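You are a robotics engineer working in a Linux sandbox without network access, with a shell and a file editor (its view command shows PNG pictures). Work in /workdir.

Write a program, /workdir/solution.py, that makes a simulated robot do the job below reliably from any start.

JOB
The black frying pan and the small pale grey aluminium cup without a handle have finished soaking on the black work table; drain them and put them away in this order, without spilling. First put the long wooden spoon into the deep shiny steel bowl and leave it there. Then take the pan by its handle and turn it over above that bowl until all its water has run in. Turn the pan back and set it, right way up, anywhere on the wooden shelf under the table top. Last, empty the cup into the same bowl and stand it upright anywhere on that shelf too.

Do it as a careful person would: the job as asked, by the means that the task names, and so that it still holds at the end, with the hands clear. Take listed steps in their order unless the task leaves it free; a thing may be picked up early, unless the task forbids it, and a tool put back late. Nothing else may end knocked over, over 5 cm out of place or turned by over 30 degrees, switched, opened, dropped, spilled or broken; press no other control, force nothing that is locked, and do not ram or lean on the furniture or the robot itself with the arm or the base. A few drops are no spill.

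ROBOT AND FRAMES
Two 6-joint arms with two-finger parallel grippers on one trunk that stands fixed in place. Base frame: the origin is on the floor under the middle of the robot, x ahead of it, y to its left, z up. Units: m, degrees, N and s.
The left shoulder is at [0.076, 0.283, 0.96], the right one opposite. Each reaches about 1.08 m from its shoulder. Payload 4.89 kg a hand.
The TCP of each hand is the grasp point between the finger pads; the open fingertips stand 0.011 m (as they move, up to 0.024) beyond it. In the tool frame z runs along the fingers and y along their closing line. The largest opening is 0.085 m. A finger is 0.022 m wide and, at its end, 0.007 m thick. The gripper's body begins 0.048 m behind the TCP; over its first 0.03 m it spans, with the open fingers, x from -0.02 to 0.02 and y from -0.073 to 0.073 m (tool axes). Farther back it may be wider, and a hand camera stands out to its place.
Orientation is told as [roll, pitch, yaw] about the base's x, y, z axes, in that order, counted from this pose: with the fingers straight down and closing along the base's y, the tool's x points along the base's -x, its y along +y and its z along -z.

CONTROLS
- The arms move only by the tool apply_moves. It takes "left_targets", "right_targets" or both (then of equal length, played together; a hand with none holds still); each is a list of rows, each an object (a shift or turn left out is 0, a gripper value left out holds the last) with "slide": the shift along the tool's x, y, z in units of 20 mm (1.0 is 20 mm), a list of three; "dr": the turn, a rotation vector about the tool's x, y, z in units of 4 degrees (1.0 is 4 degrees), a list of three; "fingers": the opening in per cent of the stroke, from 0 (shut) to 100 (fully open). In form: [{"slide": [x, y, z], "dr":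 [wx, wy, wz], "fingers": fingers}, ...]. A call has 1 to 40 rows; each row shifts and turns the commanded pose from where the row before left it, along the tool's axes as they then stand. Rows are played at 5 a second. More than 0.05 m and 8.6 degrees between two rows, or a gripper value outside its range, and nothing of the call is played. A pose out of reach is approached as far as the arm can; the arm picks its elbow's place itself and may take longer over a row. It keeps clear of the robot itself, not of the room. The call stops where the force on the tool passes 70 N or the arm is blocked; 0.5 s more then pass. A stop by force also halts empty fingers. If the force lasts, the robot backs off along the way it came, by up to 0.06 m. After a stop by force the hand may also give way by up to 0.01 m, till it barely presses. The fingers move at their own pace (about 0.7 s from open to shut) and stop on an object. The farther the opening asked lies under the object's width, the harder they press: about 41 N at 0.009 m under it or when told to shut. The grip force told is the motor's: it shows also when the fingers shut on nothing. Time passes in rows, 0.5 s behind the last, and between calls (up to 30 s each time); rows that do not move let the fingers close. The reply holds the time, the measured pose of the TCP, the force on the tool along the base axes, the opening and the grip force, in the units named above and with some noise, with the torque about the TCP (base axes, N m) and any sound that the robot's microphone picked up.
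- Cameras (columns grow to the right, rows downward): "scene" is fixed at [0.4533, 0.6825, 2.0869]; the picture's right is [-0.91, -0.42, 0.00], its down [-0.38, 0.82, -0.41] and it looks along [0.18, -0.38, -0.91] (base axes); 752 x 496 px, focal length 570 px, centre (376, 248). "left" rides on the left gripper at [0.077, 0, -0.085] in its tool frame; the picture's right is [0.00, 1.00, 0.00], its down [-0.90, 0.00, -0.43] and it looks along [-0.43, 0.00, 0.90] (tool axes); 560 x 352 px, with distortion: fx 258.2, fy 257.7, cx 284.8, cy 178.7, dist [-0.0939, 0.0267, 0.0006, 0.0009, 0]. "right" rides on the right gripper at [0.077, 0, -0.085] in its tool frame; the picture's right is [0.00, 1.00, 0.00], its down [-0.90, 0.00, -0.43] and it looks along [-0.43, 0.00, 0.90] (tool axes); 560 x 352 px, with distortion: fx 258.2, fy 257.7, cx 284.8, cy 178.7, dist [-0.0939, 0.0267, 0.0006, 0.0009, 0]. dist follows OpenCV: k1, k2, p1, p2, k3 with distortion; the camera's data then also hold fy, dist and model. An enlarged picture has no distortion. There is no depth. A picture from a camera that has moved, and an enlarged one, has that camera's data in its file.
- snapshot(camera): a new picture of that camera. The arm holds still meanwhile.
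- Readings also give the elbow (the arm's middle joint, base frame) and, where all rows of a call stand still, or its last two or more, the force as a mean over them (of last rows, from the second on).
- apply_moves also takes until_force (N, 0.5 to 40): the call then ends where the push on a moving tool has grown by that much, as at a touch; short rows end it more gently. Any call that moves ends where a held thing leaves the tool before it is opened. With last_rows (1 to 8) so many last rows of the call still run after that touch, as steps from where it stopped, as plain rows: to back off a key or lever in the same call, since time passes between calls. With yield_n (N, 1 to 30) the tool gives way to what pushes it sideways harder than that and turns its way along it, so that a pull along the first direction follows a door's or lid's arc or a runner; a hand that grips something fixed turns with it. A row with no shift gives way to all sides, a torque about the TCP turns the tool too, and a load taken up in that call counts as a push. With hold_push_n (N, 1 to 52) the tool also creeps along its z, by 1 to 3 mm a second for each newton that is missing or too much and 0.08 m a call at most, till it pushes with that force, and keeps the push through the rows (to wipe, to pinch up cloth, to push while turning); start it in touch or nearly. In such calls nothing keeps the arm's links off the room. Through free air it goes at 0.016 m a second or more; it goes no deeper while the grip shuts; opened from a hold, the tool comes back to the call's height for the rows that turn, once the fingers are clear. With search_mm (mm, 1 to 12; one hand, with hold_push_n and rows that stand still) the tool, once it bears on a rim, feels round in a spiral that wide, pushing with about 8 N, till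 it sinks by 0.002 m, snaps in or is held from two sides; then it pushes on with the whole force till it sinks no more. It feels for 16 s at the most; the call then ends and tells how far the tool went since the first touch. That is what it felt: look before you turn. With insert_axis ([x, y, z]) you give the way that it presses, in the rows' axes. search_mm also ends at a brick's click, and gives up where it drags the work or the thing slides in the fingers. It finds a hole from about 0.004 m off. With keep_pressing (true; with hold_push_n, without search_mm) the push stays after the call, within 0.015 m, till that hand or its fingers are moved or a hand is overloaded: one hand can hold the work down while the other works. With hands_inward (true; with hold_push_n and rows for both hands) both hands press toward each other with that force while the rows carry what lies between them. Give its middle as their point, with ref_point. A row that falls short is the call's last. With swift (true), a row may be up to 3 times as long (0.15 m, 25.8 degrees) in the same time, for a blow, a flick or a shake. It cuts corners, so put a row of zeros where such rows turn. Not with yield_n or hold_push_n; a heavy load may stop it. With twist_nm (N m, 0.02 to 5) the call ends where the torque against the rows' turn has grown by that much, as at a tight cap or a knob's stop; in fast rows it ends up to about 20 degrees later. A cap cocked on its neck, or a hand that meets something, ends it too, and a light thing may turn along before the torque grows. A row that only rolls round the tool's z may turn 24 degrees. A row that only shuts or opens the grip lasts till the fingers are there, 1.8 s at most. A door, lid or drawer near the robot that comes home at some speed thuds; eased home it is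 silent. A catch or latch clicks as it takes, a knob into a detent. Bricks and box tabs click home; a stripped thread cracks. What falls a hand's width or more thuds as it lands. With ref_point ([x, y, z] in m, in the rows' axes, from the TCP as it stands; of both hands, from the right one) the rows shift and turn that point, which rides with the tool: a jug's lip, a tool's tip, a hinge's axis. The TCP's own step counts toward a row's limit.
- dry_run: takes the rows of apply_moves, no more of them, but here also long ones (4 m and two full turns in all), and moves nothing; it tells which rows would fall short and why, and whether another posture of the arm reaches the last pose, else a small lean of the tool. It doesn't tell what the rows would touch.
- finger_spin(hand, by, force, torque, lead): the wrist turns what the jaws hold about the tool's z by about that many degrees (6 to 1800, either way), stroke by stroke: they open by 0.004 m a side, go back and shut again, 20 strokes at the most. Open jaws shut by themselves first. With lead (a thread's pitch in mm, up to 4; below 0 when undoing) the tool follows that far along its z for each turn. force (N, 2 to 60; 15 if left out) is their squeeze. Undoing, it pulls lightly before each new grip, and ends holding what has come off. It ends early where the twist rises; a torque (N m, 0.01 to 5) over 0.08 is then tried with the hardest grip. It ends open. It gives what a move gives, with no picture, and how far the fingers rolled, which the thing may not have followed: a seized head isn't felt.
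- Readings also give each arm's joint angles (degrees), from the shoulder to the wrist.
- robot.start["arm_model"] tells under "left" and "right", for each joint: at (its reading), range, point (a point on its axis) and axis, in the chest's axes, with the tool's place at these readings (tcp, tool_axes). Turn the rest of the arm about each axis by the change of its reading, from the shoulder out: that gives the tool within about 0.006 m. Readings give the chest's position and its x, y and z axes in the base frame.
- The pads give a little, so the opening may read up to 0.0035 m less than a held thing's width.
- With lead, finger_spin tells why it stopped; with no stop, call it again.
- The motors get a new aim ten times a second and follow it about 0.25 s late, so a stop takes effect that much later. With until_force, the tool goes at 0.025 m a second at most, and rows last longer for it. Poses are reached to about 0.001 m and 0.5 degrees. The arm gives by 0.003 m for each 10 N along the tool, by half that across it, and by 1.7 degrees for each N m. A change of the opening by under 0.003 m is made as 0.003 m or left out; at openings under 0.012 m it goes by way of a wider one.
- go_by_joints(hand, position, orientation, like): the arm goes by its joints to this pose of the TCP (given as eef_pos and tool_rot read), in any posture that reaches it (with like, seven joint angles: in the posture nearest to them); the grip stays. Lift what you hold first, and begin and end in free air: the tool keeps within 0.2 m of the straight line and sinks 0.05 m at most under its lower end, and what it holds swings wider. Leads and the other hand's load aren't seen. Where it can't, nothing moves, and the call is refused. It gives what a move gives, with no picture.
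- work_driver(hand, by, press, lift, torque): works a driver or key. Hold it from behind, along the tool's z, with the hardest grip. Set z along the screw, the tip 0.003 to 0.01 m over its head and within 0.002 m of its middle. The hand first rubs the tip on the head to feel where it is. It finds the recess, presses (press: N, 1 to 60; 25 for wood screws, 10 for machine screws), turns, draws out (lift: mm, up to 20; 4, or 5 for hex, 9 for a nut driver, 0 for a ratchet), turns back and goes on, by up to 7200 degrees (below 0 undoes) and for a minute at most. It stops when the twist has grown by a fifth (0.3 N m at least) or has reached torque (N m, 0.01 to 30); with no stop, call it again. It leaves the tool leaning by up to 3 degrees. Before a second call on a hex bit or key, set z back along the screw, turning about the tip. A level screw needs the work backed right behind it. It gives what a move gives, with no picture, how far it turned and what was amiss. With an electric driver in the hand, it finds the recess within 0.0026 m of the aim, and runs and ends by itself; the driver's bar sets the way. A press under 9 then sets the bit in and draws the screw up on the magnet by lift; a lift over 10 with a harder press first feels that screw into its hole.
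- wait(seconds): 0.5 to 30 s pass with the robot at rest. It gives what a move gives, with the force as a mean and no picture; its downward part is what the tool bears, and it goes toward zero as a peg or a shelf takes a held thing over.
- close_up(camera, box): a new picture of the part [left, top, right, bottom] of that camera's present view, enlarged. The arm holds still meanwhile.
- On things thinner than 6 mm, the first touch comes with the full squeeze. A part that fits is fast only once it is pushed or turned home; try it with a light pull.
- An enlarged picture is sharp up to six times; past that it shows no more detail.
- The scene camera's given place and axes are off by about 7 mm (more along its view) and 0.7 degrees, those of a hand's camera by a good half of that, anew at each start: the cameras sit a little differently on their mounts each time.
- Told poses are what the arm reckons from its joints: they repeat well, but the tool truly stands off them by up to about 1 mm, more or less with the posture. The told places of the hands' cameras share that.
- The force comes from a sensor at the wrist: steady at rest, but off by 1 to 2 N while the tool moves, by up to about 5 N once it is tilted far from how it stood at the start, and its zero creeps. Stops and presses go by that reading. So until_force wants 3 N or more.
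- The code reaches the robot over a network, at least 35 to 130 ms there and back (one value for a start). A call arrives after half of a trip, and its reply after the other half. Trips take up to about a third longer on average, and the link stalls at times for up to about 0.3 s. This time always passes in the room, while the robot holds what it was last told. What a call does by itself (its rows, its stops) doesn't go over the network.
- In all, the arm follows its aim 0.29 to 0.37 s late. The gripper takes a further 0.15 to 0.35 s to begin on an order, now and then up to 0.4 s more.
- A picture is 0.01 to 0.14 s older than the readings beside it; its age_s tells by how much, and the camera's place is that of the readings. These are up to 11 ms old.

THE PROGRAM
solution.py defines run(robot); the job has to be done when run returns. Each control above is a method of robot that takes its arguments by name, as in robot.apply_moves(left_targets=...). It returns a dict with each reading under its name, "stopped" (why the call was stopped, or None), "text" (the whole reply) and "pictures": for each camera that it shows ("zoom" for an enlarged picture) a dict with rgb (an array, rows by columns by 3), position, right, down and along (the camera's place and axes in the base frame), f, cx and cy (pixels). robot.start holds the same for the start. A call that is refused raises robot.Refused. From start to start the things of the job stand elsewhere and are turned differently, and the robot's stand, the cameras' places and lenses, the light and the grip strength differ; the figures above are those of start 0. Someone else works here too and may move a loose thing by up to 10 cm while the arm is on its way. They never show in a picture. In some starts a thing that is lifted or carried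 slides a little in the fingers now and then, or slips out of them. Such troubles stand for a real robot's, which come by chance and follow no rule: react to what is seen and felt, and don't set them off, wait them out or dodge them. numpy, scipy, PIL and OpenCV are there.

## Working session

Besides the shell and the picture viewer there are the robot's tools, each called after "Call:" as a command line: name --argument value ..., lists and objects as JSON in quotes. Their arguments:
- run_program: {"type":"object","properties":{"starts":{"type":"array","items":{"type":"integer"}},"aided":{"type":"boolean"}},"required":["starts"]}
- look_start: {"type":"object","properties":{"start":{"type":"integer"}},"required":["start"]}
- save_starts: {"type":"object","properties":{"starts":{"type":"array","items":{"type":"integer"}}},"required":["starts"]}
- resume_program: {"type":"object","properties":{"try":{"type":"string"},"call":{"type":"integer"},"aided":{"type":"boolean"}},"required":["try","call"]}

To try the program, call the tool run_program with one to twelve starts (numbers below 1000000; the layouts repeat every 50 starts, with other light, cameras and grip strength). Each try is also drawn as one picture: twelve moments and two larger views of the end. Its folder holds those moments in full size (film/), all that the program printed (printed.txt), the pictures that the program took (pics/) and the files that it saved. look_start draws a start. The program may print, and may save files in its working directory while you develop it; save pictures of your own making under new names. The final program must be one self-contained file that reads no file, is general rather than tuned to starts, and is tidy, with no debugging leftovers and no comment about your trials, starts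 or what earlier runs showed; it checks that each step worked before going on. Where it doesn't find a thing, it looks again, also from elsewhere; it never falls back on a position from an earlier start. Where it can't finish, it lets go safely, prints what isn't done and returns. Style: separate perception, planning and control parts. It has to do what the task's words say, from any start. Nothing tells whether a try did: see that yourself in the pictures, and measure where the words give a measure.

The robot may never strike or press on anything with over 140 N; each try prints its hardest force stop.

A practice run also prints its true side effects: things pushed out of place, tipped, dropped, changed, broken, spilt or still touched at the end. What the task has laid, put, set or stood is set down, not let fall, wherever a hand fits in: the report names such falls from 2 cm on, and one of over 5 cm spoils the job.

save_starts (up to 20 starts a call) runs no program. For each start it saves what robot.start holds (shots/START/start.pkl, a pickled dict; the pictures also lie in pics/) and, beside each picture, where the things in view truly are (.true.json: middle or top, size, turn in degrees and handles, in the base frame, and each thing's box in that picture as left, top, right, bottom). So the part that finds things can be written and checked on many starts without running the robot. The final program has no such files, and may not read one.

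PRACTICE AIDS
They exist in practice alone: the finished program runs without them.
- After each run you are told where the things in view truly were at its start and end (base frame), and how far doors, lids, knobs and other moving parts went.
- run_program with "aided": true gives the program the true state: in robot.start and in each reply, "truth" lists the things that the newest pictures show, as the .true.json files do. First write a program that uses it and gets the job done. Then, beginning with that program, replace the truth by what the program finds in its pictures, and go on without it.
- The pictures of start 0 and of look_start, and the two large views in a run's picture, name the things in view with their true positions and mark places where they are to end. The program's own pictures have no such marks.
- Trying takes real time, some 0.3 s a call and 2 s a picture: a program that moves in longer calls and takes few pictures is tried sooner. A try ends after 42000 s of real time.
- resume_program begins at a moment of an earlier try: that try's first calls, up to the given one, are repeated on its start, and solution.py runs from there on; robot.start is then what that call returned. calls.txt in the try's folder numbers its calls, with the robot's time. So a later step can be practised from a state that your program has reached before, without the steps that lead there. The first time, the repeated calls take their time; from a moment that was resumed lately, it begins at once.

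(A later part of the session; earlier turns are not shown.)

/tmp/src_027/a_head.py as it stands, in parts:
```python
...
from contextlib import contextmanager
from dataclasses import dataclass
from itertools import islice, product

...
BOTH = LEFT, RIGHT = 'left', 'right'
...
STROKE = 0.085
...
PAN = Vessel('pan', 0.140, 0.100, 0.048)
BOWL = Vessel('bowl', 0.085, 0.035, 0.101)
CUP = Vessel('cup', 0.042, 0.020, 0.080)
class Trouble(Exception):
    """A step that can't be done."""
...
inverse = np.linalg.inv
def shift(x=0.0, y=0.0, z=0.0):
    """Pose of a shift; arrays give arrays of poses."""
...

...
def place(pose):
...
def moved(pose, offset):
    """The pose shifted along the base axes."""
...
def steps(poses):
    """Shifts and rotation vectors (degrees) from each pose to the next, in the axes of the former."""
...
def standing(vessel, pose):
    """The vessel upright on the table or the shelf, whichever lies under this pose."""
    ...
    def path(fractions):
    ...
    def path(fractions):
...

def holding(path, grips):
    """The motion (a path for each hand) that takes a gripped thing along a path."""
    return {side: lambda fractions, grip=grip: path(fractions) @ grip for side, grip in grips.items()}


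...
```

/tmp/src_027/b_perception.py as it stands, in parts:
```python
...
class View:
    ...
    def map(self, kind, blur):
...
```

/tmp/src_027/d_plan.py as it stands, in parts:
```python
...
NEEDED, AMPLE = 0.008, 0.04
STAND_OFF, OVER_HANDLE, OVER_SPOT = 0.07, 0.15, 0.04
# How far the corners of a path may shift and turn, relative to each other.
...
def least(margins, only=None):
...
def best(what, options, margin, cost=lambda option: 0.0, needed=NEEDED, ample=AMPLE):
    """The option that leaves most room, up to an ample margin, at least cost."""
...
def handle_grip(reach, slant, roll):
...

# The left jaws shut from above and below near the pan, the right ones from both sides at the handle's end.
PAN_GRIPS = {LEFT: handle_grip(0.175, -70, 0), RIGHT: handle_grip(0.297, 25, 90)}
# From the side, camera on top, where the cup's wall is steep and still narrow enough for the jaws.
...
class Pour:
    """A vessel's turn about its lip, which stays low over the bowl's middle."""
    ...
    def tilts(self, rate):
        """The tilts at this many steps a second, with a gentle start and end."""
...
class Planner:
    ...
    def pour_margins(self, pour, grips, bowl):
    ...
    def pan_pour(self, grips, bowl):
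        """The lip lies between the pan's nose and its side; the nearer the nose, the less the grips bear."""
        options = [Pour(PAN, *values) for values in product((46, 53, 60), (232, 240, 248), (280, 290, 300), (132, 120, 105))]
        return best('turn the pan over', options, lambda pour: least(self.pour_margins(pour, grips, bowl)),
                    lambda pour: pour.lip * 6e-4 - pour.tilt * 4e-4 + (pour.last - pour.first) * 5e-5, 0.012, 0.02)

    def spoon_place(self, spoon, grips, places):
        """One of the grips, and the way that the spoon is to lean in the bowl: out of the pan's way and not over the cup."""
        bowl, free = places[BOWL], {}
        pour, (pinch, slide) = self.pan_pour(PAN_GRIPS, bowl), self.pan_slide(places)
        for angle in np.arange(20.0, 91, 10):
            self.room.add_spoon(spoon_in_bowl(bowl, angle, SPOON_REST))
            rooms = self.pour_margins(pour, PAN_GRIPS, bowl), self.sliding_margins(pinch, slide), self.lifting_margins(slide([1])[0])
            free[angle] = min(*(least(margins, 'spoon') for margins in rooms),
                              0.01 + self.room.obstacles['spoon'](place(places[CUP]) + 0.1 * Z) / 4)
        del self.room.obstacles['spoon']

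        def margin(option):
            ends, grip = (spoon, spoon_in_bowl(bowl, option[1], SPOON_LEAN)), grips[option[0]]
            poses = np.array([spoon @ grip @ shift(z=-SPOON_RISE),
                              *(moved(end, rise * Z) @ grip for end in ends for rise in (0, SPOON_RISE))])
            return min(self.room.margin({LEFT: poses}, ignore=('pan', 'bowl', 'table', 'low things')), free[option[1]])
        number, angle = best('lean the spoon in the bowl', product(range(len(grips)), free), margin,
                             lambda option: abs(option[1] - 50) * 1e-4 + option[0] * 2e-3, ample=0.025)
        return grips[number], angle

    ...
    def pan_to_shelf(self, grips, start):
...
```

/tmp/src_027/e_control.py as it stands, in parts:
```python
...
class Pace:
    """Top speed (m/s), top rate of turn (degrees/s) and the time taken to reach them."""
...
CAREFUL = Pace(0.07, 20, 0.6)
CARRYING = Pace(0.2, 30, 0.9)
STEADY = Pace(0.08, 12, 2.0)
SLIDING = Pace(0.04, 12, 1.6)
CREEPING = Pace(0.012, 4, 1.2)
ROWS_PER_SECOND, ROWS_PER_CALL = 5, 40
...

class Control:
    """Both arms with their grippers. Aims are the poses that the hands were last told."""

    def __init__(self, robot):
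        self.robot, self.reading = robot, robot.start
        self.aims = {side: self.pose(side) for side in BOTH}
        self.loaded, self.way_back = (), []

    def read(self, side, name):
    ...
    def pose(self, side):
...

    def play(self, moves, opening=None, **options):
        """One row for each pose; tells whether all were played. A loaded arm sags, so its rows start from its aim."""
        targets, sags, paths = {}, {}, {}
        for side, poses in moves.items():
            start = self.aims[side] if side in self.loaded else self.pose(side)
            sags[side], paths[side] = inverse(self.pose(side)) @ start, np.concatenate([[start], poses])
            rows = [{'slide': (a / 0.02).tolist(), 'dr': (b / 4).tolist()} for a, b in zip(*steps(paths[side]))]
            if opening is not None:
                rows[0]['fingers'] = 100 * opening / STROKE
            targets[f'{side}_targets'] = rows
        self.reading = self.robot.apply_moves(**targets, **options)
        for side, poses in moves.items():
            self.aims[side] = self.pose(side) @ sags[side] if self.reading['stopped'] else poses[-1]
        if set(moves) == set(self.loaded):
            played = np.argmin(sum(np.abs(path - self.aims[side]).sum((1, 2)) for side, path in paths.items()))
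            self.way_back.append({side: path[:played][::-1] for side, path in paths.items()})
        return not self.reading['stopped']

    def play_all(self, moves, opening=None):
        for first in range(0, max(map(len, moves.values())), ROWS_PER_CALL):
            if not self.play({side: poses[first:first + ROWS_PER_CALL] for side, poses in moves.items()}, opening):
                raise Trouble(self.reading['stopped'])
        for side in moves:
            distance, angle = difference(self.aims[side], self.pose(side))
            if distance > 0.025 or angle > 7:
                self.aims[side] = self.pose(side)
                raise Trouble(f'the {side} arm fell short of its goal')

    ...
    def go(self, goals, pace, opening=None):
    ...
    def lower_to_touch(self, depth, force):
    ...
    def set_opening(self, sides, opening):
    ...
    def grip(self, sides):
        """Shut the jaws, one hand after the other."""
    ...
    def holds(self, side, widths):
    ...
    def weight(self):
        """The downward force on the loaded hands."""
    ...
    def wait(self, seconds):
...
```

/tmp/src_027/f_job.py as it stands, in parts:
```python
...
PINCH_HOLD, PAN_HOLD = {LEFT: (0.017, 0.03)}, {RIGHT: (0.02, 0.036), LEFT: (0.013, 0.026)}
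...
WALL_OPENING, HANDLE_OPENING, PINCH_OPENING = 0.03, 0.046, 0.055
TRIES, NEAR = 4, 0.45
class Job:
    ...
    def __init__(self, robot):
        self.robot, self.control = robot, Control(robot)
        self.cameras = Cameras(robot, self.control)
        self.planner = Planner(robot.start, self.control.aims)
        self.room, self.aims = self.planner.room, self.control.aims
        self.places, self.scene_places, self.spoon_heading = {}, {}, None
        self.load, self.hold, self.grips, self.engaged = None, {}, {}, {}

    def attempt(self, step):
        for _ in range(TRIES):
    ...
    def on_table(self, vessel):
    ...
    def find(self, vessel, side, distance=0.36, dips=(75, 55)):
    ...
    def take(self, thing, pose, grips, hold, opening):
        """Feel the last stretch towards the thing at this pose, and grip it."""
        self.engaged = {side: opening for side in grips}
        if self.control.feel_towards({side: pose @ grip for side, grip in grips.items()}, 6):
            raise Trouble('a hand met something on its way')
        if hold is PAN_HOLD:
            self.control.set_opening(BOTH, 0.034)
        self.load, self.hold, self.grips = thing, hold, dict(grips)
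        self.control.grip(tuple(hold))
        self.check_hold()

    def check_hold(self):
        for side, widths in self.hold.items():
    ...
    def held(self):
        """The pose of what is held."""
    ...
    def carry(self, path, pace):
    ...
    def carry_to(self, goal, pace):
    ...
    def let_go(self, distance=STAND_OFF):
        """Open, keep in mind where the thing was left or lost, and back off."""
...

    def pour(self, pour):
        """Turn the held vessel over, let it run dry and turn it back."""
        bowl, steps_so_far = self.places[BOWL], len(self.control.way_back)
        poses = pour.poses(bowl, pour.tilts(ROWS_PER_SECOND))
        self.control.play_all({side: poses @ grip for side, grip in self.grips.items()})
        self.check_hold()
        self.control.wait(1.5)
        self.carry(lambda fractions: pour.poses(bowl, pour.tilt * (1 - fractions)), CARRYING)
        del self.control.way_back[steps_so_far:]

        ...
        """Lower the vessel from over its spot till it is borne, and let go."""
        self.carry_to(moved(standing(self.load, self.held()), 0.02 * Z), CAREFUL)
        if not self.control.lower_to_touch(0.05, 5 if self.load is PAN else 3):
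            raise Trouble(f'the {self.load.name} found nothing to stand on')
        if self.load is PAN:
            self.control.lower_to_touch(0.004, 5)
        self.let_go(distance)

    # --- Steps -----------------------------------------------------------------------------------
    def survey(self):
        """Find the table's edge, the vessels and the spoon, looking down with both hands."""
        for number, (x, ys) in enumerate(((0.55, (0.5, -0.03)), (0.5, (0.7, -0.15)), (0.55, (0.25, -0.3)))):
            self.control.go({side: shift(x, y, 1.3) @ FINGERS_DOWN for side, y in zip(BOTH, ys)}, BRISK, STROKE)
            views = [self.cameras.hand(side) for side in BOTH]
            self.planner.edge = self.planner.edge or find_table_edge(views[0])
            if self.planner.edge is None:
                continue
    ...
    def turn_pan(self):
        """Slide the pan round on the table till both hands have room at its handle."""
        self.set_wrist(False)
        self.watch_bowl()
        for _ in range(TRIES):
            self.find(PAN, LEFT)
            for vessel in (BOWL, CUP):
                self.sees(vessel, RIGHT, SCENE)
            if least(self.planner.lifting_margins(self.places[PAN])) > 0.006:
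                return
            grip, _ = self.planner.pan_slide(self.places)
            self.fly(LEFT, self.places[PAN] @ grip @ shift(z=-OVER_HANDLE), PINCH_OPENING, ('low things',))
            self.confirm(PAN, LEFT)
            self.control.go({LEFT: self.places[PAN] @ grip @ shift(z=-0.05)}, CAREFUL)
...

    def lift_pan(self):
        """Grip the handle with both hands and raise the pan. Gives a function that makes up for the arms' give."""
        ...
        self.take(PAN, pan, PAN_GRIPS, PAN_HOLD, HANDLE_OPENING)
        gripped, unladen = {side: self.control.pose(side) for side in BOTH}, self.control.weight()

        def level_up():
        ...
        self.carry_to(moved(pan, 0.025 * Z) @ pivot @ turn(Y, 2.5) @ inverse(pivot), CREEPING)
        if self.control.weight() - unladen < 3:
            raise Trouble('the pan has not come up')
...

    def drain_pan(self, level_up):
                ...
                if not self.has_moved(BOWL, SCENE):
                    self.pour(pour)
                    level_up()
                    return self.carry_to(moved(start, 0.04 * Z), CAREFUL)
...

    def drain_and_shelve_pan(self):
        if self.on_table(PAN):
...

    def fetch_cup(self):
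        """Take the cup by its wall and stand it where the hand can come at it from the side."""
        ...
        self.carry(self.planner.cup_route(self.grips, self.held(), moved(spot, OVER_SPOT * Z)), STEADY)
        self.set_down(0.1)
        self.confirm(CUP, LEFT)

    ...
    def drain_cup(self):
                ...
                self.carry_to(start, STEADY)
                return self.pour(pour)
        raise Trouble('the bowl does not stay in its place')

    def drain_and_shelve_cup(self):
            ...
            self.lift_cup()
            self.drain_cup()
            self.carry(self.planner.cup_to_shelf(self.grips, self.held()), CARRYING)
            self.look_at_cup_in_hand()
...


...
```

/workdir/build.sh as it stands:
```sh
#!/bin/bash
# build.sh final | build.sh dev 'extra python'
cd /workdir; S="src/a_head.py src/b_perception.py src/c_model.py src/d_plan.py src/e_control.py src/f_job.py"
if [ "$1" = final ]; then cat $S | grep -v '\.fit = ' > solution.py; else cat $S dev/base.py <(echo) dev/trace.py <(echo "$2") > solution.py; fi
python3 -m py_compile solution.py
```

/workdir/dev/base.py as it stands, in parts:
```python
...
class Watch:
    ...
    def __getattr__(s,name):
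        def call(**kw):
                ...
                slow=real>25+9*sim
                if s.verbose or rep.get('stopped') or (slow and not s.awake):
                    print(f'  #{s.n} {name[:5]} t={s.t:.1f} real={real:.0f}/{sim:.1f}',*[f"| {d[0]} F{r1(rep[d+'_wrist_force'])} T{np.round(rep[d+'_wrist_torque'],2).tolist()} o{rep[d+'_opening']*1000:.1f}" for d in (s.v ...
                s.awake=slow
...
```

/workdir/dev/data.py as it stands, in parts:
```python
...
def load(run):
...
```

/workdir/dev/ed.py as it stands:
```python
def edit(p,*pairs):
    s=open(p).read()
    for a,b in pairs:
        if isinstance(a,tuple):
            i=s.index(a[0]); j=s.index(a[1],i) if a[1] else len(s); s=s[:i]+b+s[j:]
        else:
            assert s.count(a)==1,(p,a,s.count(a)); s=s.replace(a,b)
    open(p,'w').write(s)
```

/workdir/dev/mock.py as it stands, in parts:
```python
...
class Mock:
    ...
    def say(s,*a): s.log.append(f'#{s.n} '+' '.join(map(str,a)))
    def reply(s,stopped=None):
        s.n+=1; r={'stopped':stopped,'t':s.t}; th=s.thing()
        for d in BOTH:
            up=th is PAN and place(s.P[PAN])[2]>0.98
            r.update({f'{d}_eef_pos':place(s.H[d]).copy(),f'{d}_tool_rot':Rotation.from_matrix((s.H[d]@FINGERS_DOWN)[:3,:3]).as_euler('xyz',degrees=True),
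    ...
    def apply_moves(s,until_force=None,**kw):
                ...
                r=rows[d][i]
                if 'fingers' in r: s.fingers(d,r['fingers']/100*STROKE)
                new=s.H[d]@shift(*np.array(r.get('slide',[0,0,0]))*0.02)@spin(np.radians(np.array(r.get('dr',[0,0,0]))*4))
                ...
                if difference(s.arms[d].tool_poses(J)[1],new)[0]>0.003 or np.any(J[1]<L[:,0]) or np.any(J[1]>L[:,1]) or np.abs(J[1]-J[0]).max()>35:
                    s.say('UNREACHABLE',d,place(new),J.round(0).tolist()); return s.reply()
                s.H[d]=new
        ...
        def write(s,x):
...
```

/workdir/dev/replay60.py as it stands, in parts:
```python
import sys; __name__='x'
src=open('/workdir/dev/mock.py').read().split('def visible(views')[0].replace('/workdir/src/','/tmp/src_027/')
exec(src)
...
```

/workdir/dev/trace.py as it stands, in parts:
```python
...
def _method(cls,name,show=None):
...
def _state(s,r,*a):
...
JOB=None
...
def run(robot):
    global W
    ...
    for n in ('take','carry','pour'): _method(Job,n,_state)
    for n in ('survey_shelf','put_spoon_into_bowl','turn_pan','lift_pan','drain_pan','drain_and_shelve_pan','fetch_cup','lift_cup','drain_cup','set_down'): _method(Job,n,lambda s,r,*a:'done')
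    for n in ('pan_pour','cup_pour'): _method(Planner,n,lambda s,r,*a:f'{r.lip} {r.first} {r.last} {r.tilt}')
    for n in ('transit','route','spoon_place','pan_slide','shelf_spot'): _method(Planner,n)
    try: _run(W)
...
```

```bash
cd /workdir && cp -r src /tmp/src_before45 && python3 - <<'EOF'
exec(open('dev/ed.py').read())
edit('src/a_head.py',
("from dataclasses import dataclass\n","from dataclasses import dataclass, replace\n"),
('''def holding(path, grips):''','''def rest_of(path, pose):
    """What is left of a path from its pose nearest to this one."""
    fractions = np.linspace(0, 1, 400)
    done = fractions[np.abs(path(fractions) - pose).sum((1, 2)).argmin()]
    return lambda fractions: path(done + (1 - done) * fractions)


def holding(path, grips):'''))
edit('src/d_plan.py',
("STAND_OFF, OVER_HANDLE, OVER_SPOT = 0.07, 0.15, 0.04","STAND_OFF, OVER_HANDLE, OVER_SPOT = 0.07, 0.15, 0.05"),
('''# The left jaws shut from above and below near the pan, the right ones from both sides at the handle's end.
PAN_GRIPS = {LEFT: handle_grip(0.175, -70, 0), RIGHT: handle_grip(0.297, 25, 90)}''',
'''# The left jaws shut from above and below near the pan. The right ones shut from both sides at the handle's end,
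# a little high, since that end strives upward.
PAN_GRIPS = {LEFT: handle_grip(0.175, -73, 0), RIGHT: shift(z=0.002) @ handle_grip(0.297, 25, 90)}'''),
(("        options = [Pour(PAN, *values)","    def spoon_place"),
'''        options = [Pour(PAN, *values) for values in product((53, 57, 61), (232, 240, 248), (285, 298, 310), (132, 120, 105))]
        return best('turn the pan over', options, lambda pour: least(self.pour_margins(pour, grips, bowl)),
                    lambda pour: pour.lip * 6e-4 - pour.tilt * 4e-4 + (pour.last - pour.first) * 5e-5, ample=0.016)

'''))
edit('src/e_control.py',
("CARRYING = Pace(0.2, 30, 0.9)\n","CARRYING = Pace(0.2, 30, 0.9)\nTWO_HANDED = Pace(0.1, 16, 1.2)\n"),
(("    def play(self, moves","    def play_all"),
'''    def paths(self, moves):
        """The poses with the start of their rows put first. A loaded arm sags, so its rows start from its aim."""
        return {side: np.concatenate([[self.aims[side] if side in self.loaded else self.pose(side)], poses])
                for side, poses in moves.items()}

    def reaches(self, moves):
        return 'fall short' not in self.robot.dry_run(**targets(self.paths(moves)))['text']

    def play(self, moves, opening=None, **options):
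        """One row for each pose; tells whether all were played without a stop."""
        paths = self.paths(moves)
        sags = {side: inverse(self.pose(side)) @ path[0] for side, path in paths.items()}
        self.reading = self.robot.apply_moves(**targets(paths, opening), **options)
        stopped, short = self.reading['stopped'], 'out of reach' in self.reading['text']
        for side, poses in moves.items():
            self.aims[side] = self.pose(side) @ sags[side] if stopped or short else poses[-1]
        if set(moves) == set(self.loaded):
            played = np.argmin(sum(np.abs(path - self.aims[side]).sum((1, 2)) for side, path in paths.items()))
            self.way_back.append({side: path[:played][::-1] for side, path in paths.items()})
        if short:
            raise Trouble('an arm cannot follow its way')
        return not stopped

'''),
('''class Control:''','''def targets(paths, opening=None):
    """The rows that take each hand from the first of its poses through the others."""
    fingers = {} if opening is None else {'fingers': 100 * opening / STROKE}
    return {f'{side}_targets': [{'slide': (slide / 0.02).tolist(), 'dr': (rotation / 4).tolist(), **fingers}
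                                for slide, rotation in zip(*steps(path))] for side, path in paths.items()}


class Control:'''))
edit('src/f_job.py',
("        self.load, self.hold, self.grips, self.engaged = None, {}, {}, {}\n",
 "        self.load, self.hold, self.grips, self.engaged = None, {}, {}, {}\n        self.drained, self.unladen = set(), 0.0\n"),
('''        self.control.grip(tuple(hold))
        self.check_hold()
''','''        self.control.grip(tuple(hold))
        self.unladen = self.control.weight()
        self.check_hold()
'''),
(("    def pour(self, pour):","    # --- Steps"),
'''    def within_reach(self, pour):
        """The pour, with its tilt cut where the robot would not go that far."""
        for tilt in np.arange(pour.tilt, 99, -6):
            poses = pour.poses(self.places[BOWL], np.linspace(0, tilt + 3, 36))
            if self.control.reaches({side: poses @ grip for side, grip in self.grips.items()}):
                return replace(pour, tilt=tilt)
        raise Trouble(f'the {self.load.name} cannot be turned over here')

    def pour(self, pour, pace_back):
        """Turn the held vessel over, let it run dry and turn it back."""
        pour, bowl, steps_so_far = self.within_reach(pour), self.places[BOWL], len(self.control.way_back)
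        poses = pour.poses(bowl, pour.tilts(ROWS_PER_SECOND))
        self.control.play_all({side: poses @ grip for side, grip in self.grips.items()})
        self.check_hold()
        self.control.wait(1.5)
        self.drained.add(self.load)
        self.carry(lambda fractions: pour.poses(bowl, pour.tilt * (1 - fractions)), pace_back)
        del self.control.way_back[steps_so_far:]

    def lower_pan(self):
        """Go down till the hands no longer bear the pan. One that droops touches with its nose first."""
        for _ in range(2 * TRIES):
            self.control.lower_to_touch(0.02, 5)
            if self.control.weight() - self.unladen < 2.5:
                return True
        return False

    def set_down(self, distance):
        """Lower the vessel from over its spot till it is borne, and let go."""
        if len(self.hold) == len(self.grips):
            self.carry_to(moved(standing(self.load, self.held()), 0.02 * Z), CAREFUL)
        if not (self.lower_pan() if self.load is PAN else self.control.lower_to_touch(0.05, 3)):
            raise Trouble(f'the {self.load.name} found nothing to stand on')
        self.let_go(distance)

'''),
("        gripped, unladen = {side: self.control.pose(side) for side in BOTH}, self.control.weight()\n","        gripped = {side: self.control.pose(side) for side in BOTH}\n"),
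("self.control.weight() - unladen < 3","self.control.weight() - self.unladen < 3"),
("                    self.pour(pour)\n","                    self.pour(pour, TWO_HANDED)\n"),
(("    def drain_and_shelve_pan","    def fetch_cup"),
'''    def carry_pan_to_shelf(self):
        """Should the handle's end slip from the right hand, the left one carries the empty pan on."""
        route = self.planner.pan_to_shelf(self.grips, self.held())
        try:
            self.carry(route, TWO_HANDED)
        except Trouble:
            if self.control.holds(RIGHT, PAN_HOLD[RIGHT]):
                raise
            self.hold = {LEFT: PAN_HOLD[LEFT]}
            self.check_hold()
            self.carry(rest_of(route, self.held()), STEADY)

    def drain_and_shelve_pan(self):
        if self.on_table(PAN):
            self.turn_pan()
            level_up = self.lift_pan()
            if PAN not in self.drained:
                self.drain_pan(level_up)
            self.carry_pan_to_shelf()
            self.set_down(STAND_OFF)
        self.find(PAN, RIGHT, 0.5, (35, 45, 25))

'''),
("return self.pour(pour)\n","return self.pour(pour, CARRYING)\n"),
("            self.drain_cup()\n","            if CUP not in self.drained:\n                self.drain_cup()\n"),
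("self.places[PAN])) > 0.006:","self.places[PAN])) > 0.01:"))
edit('dev/mock.py',
("r={'stopped':stopped,'t':s.t}","r={'stopped':stopped,'t':s.t,'text':text}"),
("def reply(s,stopped=None):","def dry_run(s,**kw): return {'text':'every row is in reach'}\n    def reply(s,stopped=None,text=''):"),
("J.round(0).tolist()); return s.reply()","J.round(0).tolist()); return s.reply(None,'out of reach')"),
("up=th is PAN and place(s.P[PAN])[2]>0.98","up=th is PAN and (place(s.P[PAN])[2]>0.98 or 0.4755<place(s.P[PAN])[2]<0.9)"),
("if 'fingers' in r: s.fingers(d,r['fingers']/100*STROKE)","if 'fingers' in r and i==0: s.fingers(d,r['fingers']/100*STROKE)"),
)
EOF
cat > /tmp/m.sh <<'EOF'
cd /workdir; export OMP_NUM_THREADS=1 OPENBLAS_NUM_THREADS=1; python3 dev/mock.py "$@" 2>&1 | cut -c1-330
EOF
chmod +x /tmp/m.sh; time /tmp/m.sh n 0-40
```

```text
40 of 40
real	3m19.788s
user	6m33.903s
sys	0m0.344s
```

```bash
cd /workdir && for r in 023_start5 023_start26 026_start16 026_start39 026_start36; do echo == $r; grep -E ' take r|set_down' -B3 runs/$r/printed.txt | grep -E 'take r|apply|carry r' | cut -c1-260 | head -8; done
```

```text
== 023_start5
   t=119 #60 take r F[-0.5, -0.5, 0.6] o30.7 g19 | l F[2.1, -3.6, 1.4] o19.5 g20 | in hand [[0, -1, 0], [1, 0, 0]] tilt0 foot0.928
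  #87 apply t=190.6 real=32/2.1 | l F[3.8, -2.1, -10.3] T[0.03, 0.31, -0.04] o19.2 stopped in row 7 (left hand): the force on the tool changed by as much as was asked; the commanded pose now lies on the row's line, as far along as the tool got
  #88 apply t=192.0 real=24/1.4 | l F[4.8, -1.5, -8.1] T[0.13, 0.26, -0.27] o19.2 stopped in row 2 (left hand): the force on the tool changed by as much as was asked; the commanded pose now lies on the row's line, as far along as the tool got
  #89 apply t=194.9 real=53/2.9 | l F[4.1, -0.9, 0.7] T[0.16, 0.08, -0.32] o45.6 
  #128 apply t=275.4 real=45/2.0 | l F[3.7, -0.9, -0.4] T[0.13, 0.21, -0.06] o70.7 stopped in row 7 (left hand): the force on the tool changed by as much as was asked; the commanded pose now lies on the row's line, as far along as the tool got
  #130 apply t=279.8 real=69/3.0 | l F[3.4, -1.7, 0.5] T[0.15, 0.22, 0.04] o84.9 
== 023_start26
   t=114 #60 take r F[-0.9, -2.4, 2.2] o30.8 g35 | l F[1.8, -1.0, 0.8] o19.6 g34 | in hand [[3, -1, 0], [3, 0, 0]] tilt0 foot0.928
   t=185 #86 carry r F[-5.2, -3.9, 10.7] o30.8 g35 | l F[5.2, 2.2, -16.3] o19.6 g34 | in hand [[2, -3, -3], [2, -1, 1]] tilt2 foot0.434
  #88 apply t=186.8 real=28/2.1 | l F[3.2, 0.0, -8.8] T[-0.07, 0.45, -0.19] o19.6 stopped in row 8 (left hand): the force on the tool changed by as much as was asked; the commanded pose now lies on the row's line, as far along as the tool got
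  #89 apply t=188.1 real=18/1.3 | l F[3.3, 1.6, -10.2] T[-0.2, 0.35, -0.17] o19.6 stopped in row 2 (right hand): the force on the tool changed by as much as was asked; the commanded pose now lies on the row's line, as far along as the tool got
== 026_start16
   t=124 #65 take r F[0.3, -0.6, -1.4] o30.7 g27 | l F[-1.4, 3.9, -2.1] o19.5 g27 | in hand [[5, -1, 0], [5, 0, 0]] tilt0 foot0.928
   t=195 #90 carry r F[-9.4, -0.8, 9.0] o30.7 g27 | l F[8.2, 4.4, -19.9] o19.5 g27 | in hand [[7, -19, 10], [8, -7, 4]] tilt2 foot0.445
  #92 apply t=197.5 real=52/2.7 | l F[-1.5, 4.3, -13.2] T[-0.18, 0.08, -0.45] o19.5 stopped in row 10 (left hand): the force on the tool changed by as much as was asked; the commanded pose now lies on the row's line, as far along as the tool got
  #93 apply t=198.6 real=20/1.1 | l F[-0.6, 4.2, -12.0] T[-0.27, 0.08, -0.43] o19.5 stopped in row 2 (left hand): the force on the tool changed by as much as was asked; the commanded pose now lies on the row's line, as far along as the tool got
  #130 apply t=278.4 real=52/2.3 | l F[-1.2, 4.1, -1.8] T[-0.11, -0.18, -0.47] o72.0 stopped in row 8 (left hand): the force on the tool changed by as much as was asked; the commanded pose now lies on the row's line, as far along as the tool got
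  #132 apply t=282.6 real=71/2.9 | l F[-0.3, 3.9, -1.7] T[-0.11, -0.22, -0.47] o85.1 
== 026_start39
   t=116 #64 take r F[2.9, 3.8, 1.8] o30.7 g36 | l F[-3.2, -2.5, -2.6] o19.5 g36 | in hand [[2, 0, 0], [2, 0, 1]] tilt0 foot0.928
   t=189 #90 carry r F[8.0, 4.7, 8.6] o30.7 g36 | l F[-7.0, -3.6, -16.8] o19.5 g37 | in hand [[-1, 1, 1], [-1, 0, 3]] tilt1 foot0.442
  #92 apply t=191.3 real=34/2.2 | l F[-5.0, -2.2, -12.0] T[-0.23, 0.26, 0.39] o19.5 stopped in row 8 (left hand): the force on the tool changed by as much as was asked; the commanded pose now lies on the row's line, as far along as the tool got
  #93 apply t=192.4 real=18/1.1 | l F[-5.4, -3.8, -9.4] T[-0.13, 0.27, 0.32] o19.5 stopped in row 2 (left hand): the force on the tool changed by as much as was asked; the commanded pose now lies on the row's line, as far along as the tool got
  #131 apply t=276.3 real=47/2.2 | l F[-1.7, -1.1, -1.0] T[0.05, 0.03, 0.22] o76.0 stopped in row 8 (left hand): the force on the tool changed by as much as was asked; the commanded pose now lies on the row's line, as far along as the tool got
  #133 apply t=280.4 real=64/2.8 | l F[-1.6, -1.5, -0.5] T[0.05, -0.04, 0.25] o85.3 
== 026_start36
   t=124 #65 take r F[0.0, 1.2, -1.7] o30.8 g36 | l F[-1.9, -3.4, 1.0] o19.6 g36 | in hand [[1, -1, 0], [2, 0, 1]] tilt0 foot0.928
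   t=193 #90 carry r F[0.0, 4.9, 4.2] o30.4 g35 | l F[-2.0, -5.2, -12.5] o19.1 g36 | in hand [[1, -8, -1], [2, -1, 1]] tilt1 foot0.44
  #92 apply t=195.1 real=38/2.3 | l F[-1.5, -2.4, -6.1] T[-0.11, 0.57, 0.17] o19.1 stopped in row 8 (left hand): the force on the tool changed by as much as was asked; the commanded pose now lies on the row's line, as far along as the tool got
  #93 apply t=196.1 real=15/1.0 | l F[-2.4, -3.7, -7.2] T[-0.11, 0.49, 0.19] o19.1 stopped in row 1 (left hand): the force on the tool changed by as much as was asked; the commanded pose now lies on the row's line, as far along as the tool got
  #116 apply t=255.5 real=34/2.2 | l F[0.2, -0.6, -0.9] T[0.1, 0.06, 0.01] o7.3 stopped in row 7 (left hand): the force on the tool changed by as much as was asked; the commanded pose now lies on the row's line, as far along as the tool got
  #118 apply t=260.0 real=57/3.0 | l F[-0.2, -0.6, -0.2] T[0.1, -0.04, -0.02] o30.4 
  #150 apply t=326.6 real=46/2.2 | l F[-1.2, -0.6, 0.1] T[0.0, 0.1, 0.16] o71.3 stopped in row 8 (left hand): the force on the tool changed by as much as was asked; the commanded pose now lies on the row's line, as far along as the tool got
  #152 apply t=331.2 real=55/3.0 | l F[-0.5, -1.0, 0.5] T[0.0, 0.05, 0.18] o85.1 
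```

```bash
cd /workdir && python3 - <<'EOF'
exec(open('dev/ed.py').read())
edit('src/f_job.py',
(("    def lower_pan(self):","    # --- Steps"),
'''    def feel_down(self, depth, force):
        if not self.control.lower_to_touch(depth, force):
            raise Trouble(f'the {self.load.name} found nothing to stand on')

    def set_cup_down(self):
        self.carry_to(moved(standing(CUP, self.held()), 0.02 * Z), CAREFUL)
        self.feel_down(0.05, 3)
        self.let_go(0.1)

    def set_pan_down(self):
        """The pan may touch with its nose first, so the hands sink on till they no longer bear it."""
        self.feel_down(OVER_SPOT + 0.03, 5)
        for _ in range(24):
            if self.control.weight() - self.unladen < 4:
                return self.let_go()
            self.carry_to(moved(self.held(), -0.0025 * Z), CREEPING)
        raise Trouble('the shelf does not take the pan over')

'''),
("            self.check_hold()\n            self.carry(rest_of","            self.check_hold()\n            self.control.set_opening([RIGHT], PINCH_OPENING)\n            self.carry(rest_of"),
("            self.set_down(STAND_OFF)\n","            self.set_pan_down()\n"),
("        self.set_down(0.1)\n        self.confirm","        self.set_cup_down()\n        self.confirm"),
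("            self.set_down(0.1)\n","            self.set_cup_down()\n"))
edit('dev/trace.py',("'drain_cup','set_down')","'drain_cup','set_cup_down','set_pan_down')"),
("    for n in ('transit',","""    _method(Job,'within_reach',lambda s,r,*a:f'{r.lip} {r.first} {r.last} {r.tilt}')
    for n in ('transit',"""))
EOF
/tmp/m.sh n 0-6; grep -n "def weight" -A3 src/e_control.py
```

```text
6 of 6
143:    def weight(self):
144-        """The downward force on the loaded hands."""
145-        return -sum(self.read(side, 'wrist_force')[2] for side in self.loaded)
146-
```

```bash
cd /workdir && python3 - <<'EOF'
exec(open('dev/ed.py').read())
edit('dev/trace.py',("    for n in ('transit',","""    _method(Control,'wait',lambda s,r,*a:_state(JOB,r))
    for n in ('transit',"""))
edit('dev/base.py',("rep.get('stopped') or '',flush=True)","(rep.get('stopped') or '')[:70],flush=True)"),
("if s.verbose or rep.get('stopped') or (slow and not s.awake):","if s.verbose or rep.get('stopped') or (slow and not s.awake and s.n<85):"))
EOF
cat >> dev/trace.py <<'EOF'
QUIET=False
_print=print
def print(*a,**k):
    line=' '.join(map(str,a)); open('full.txt','a').write(line+'\n')
    if not QUIET or any(w in line for w in ('Trouble','SHORT','one:','within_reach',' wait ',' pour ','real ','NONE','take r','carry r',' row ','apply t','STOP')): _print(line,flush=True)
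EOF
./build.sh dev "QUIET=True"
```

```text
(no output)
```

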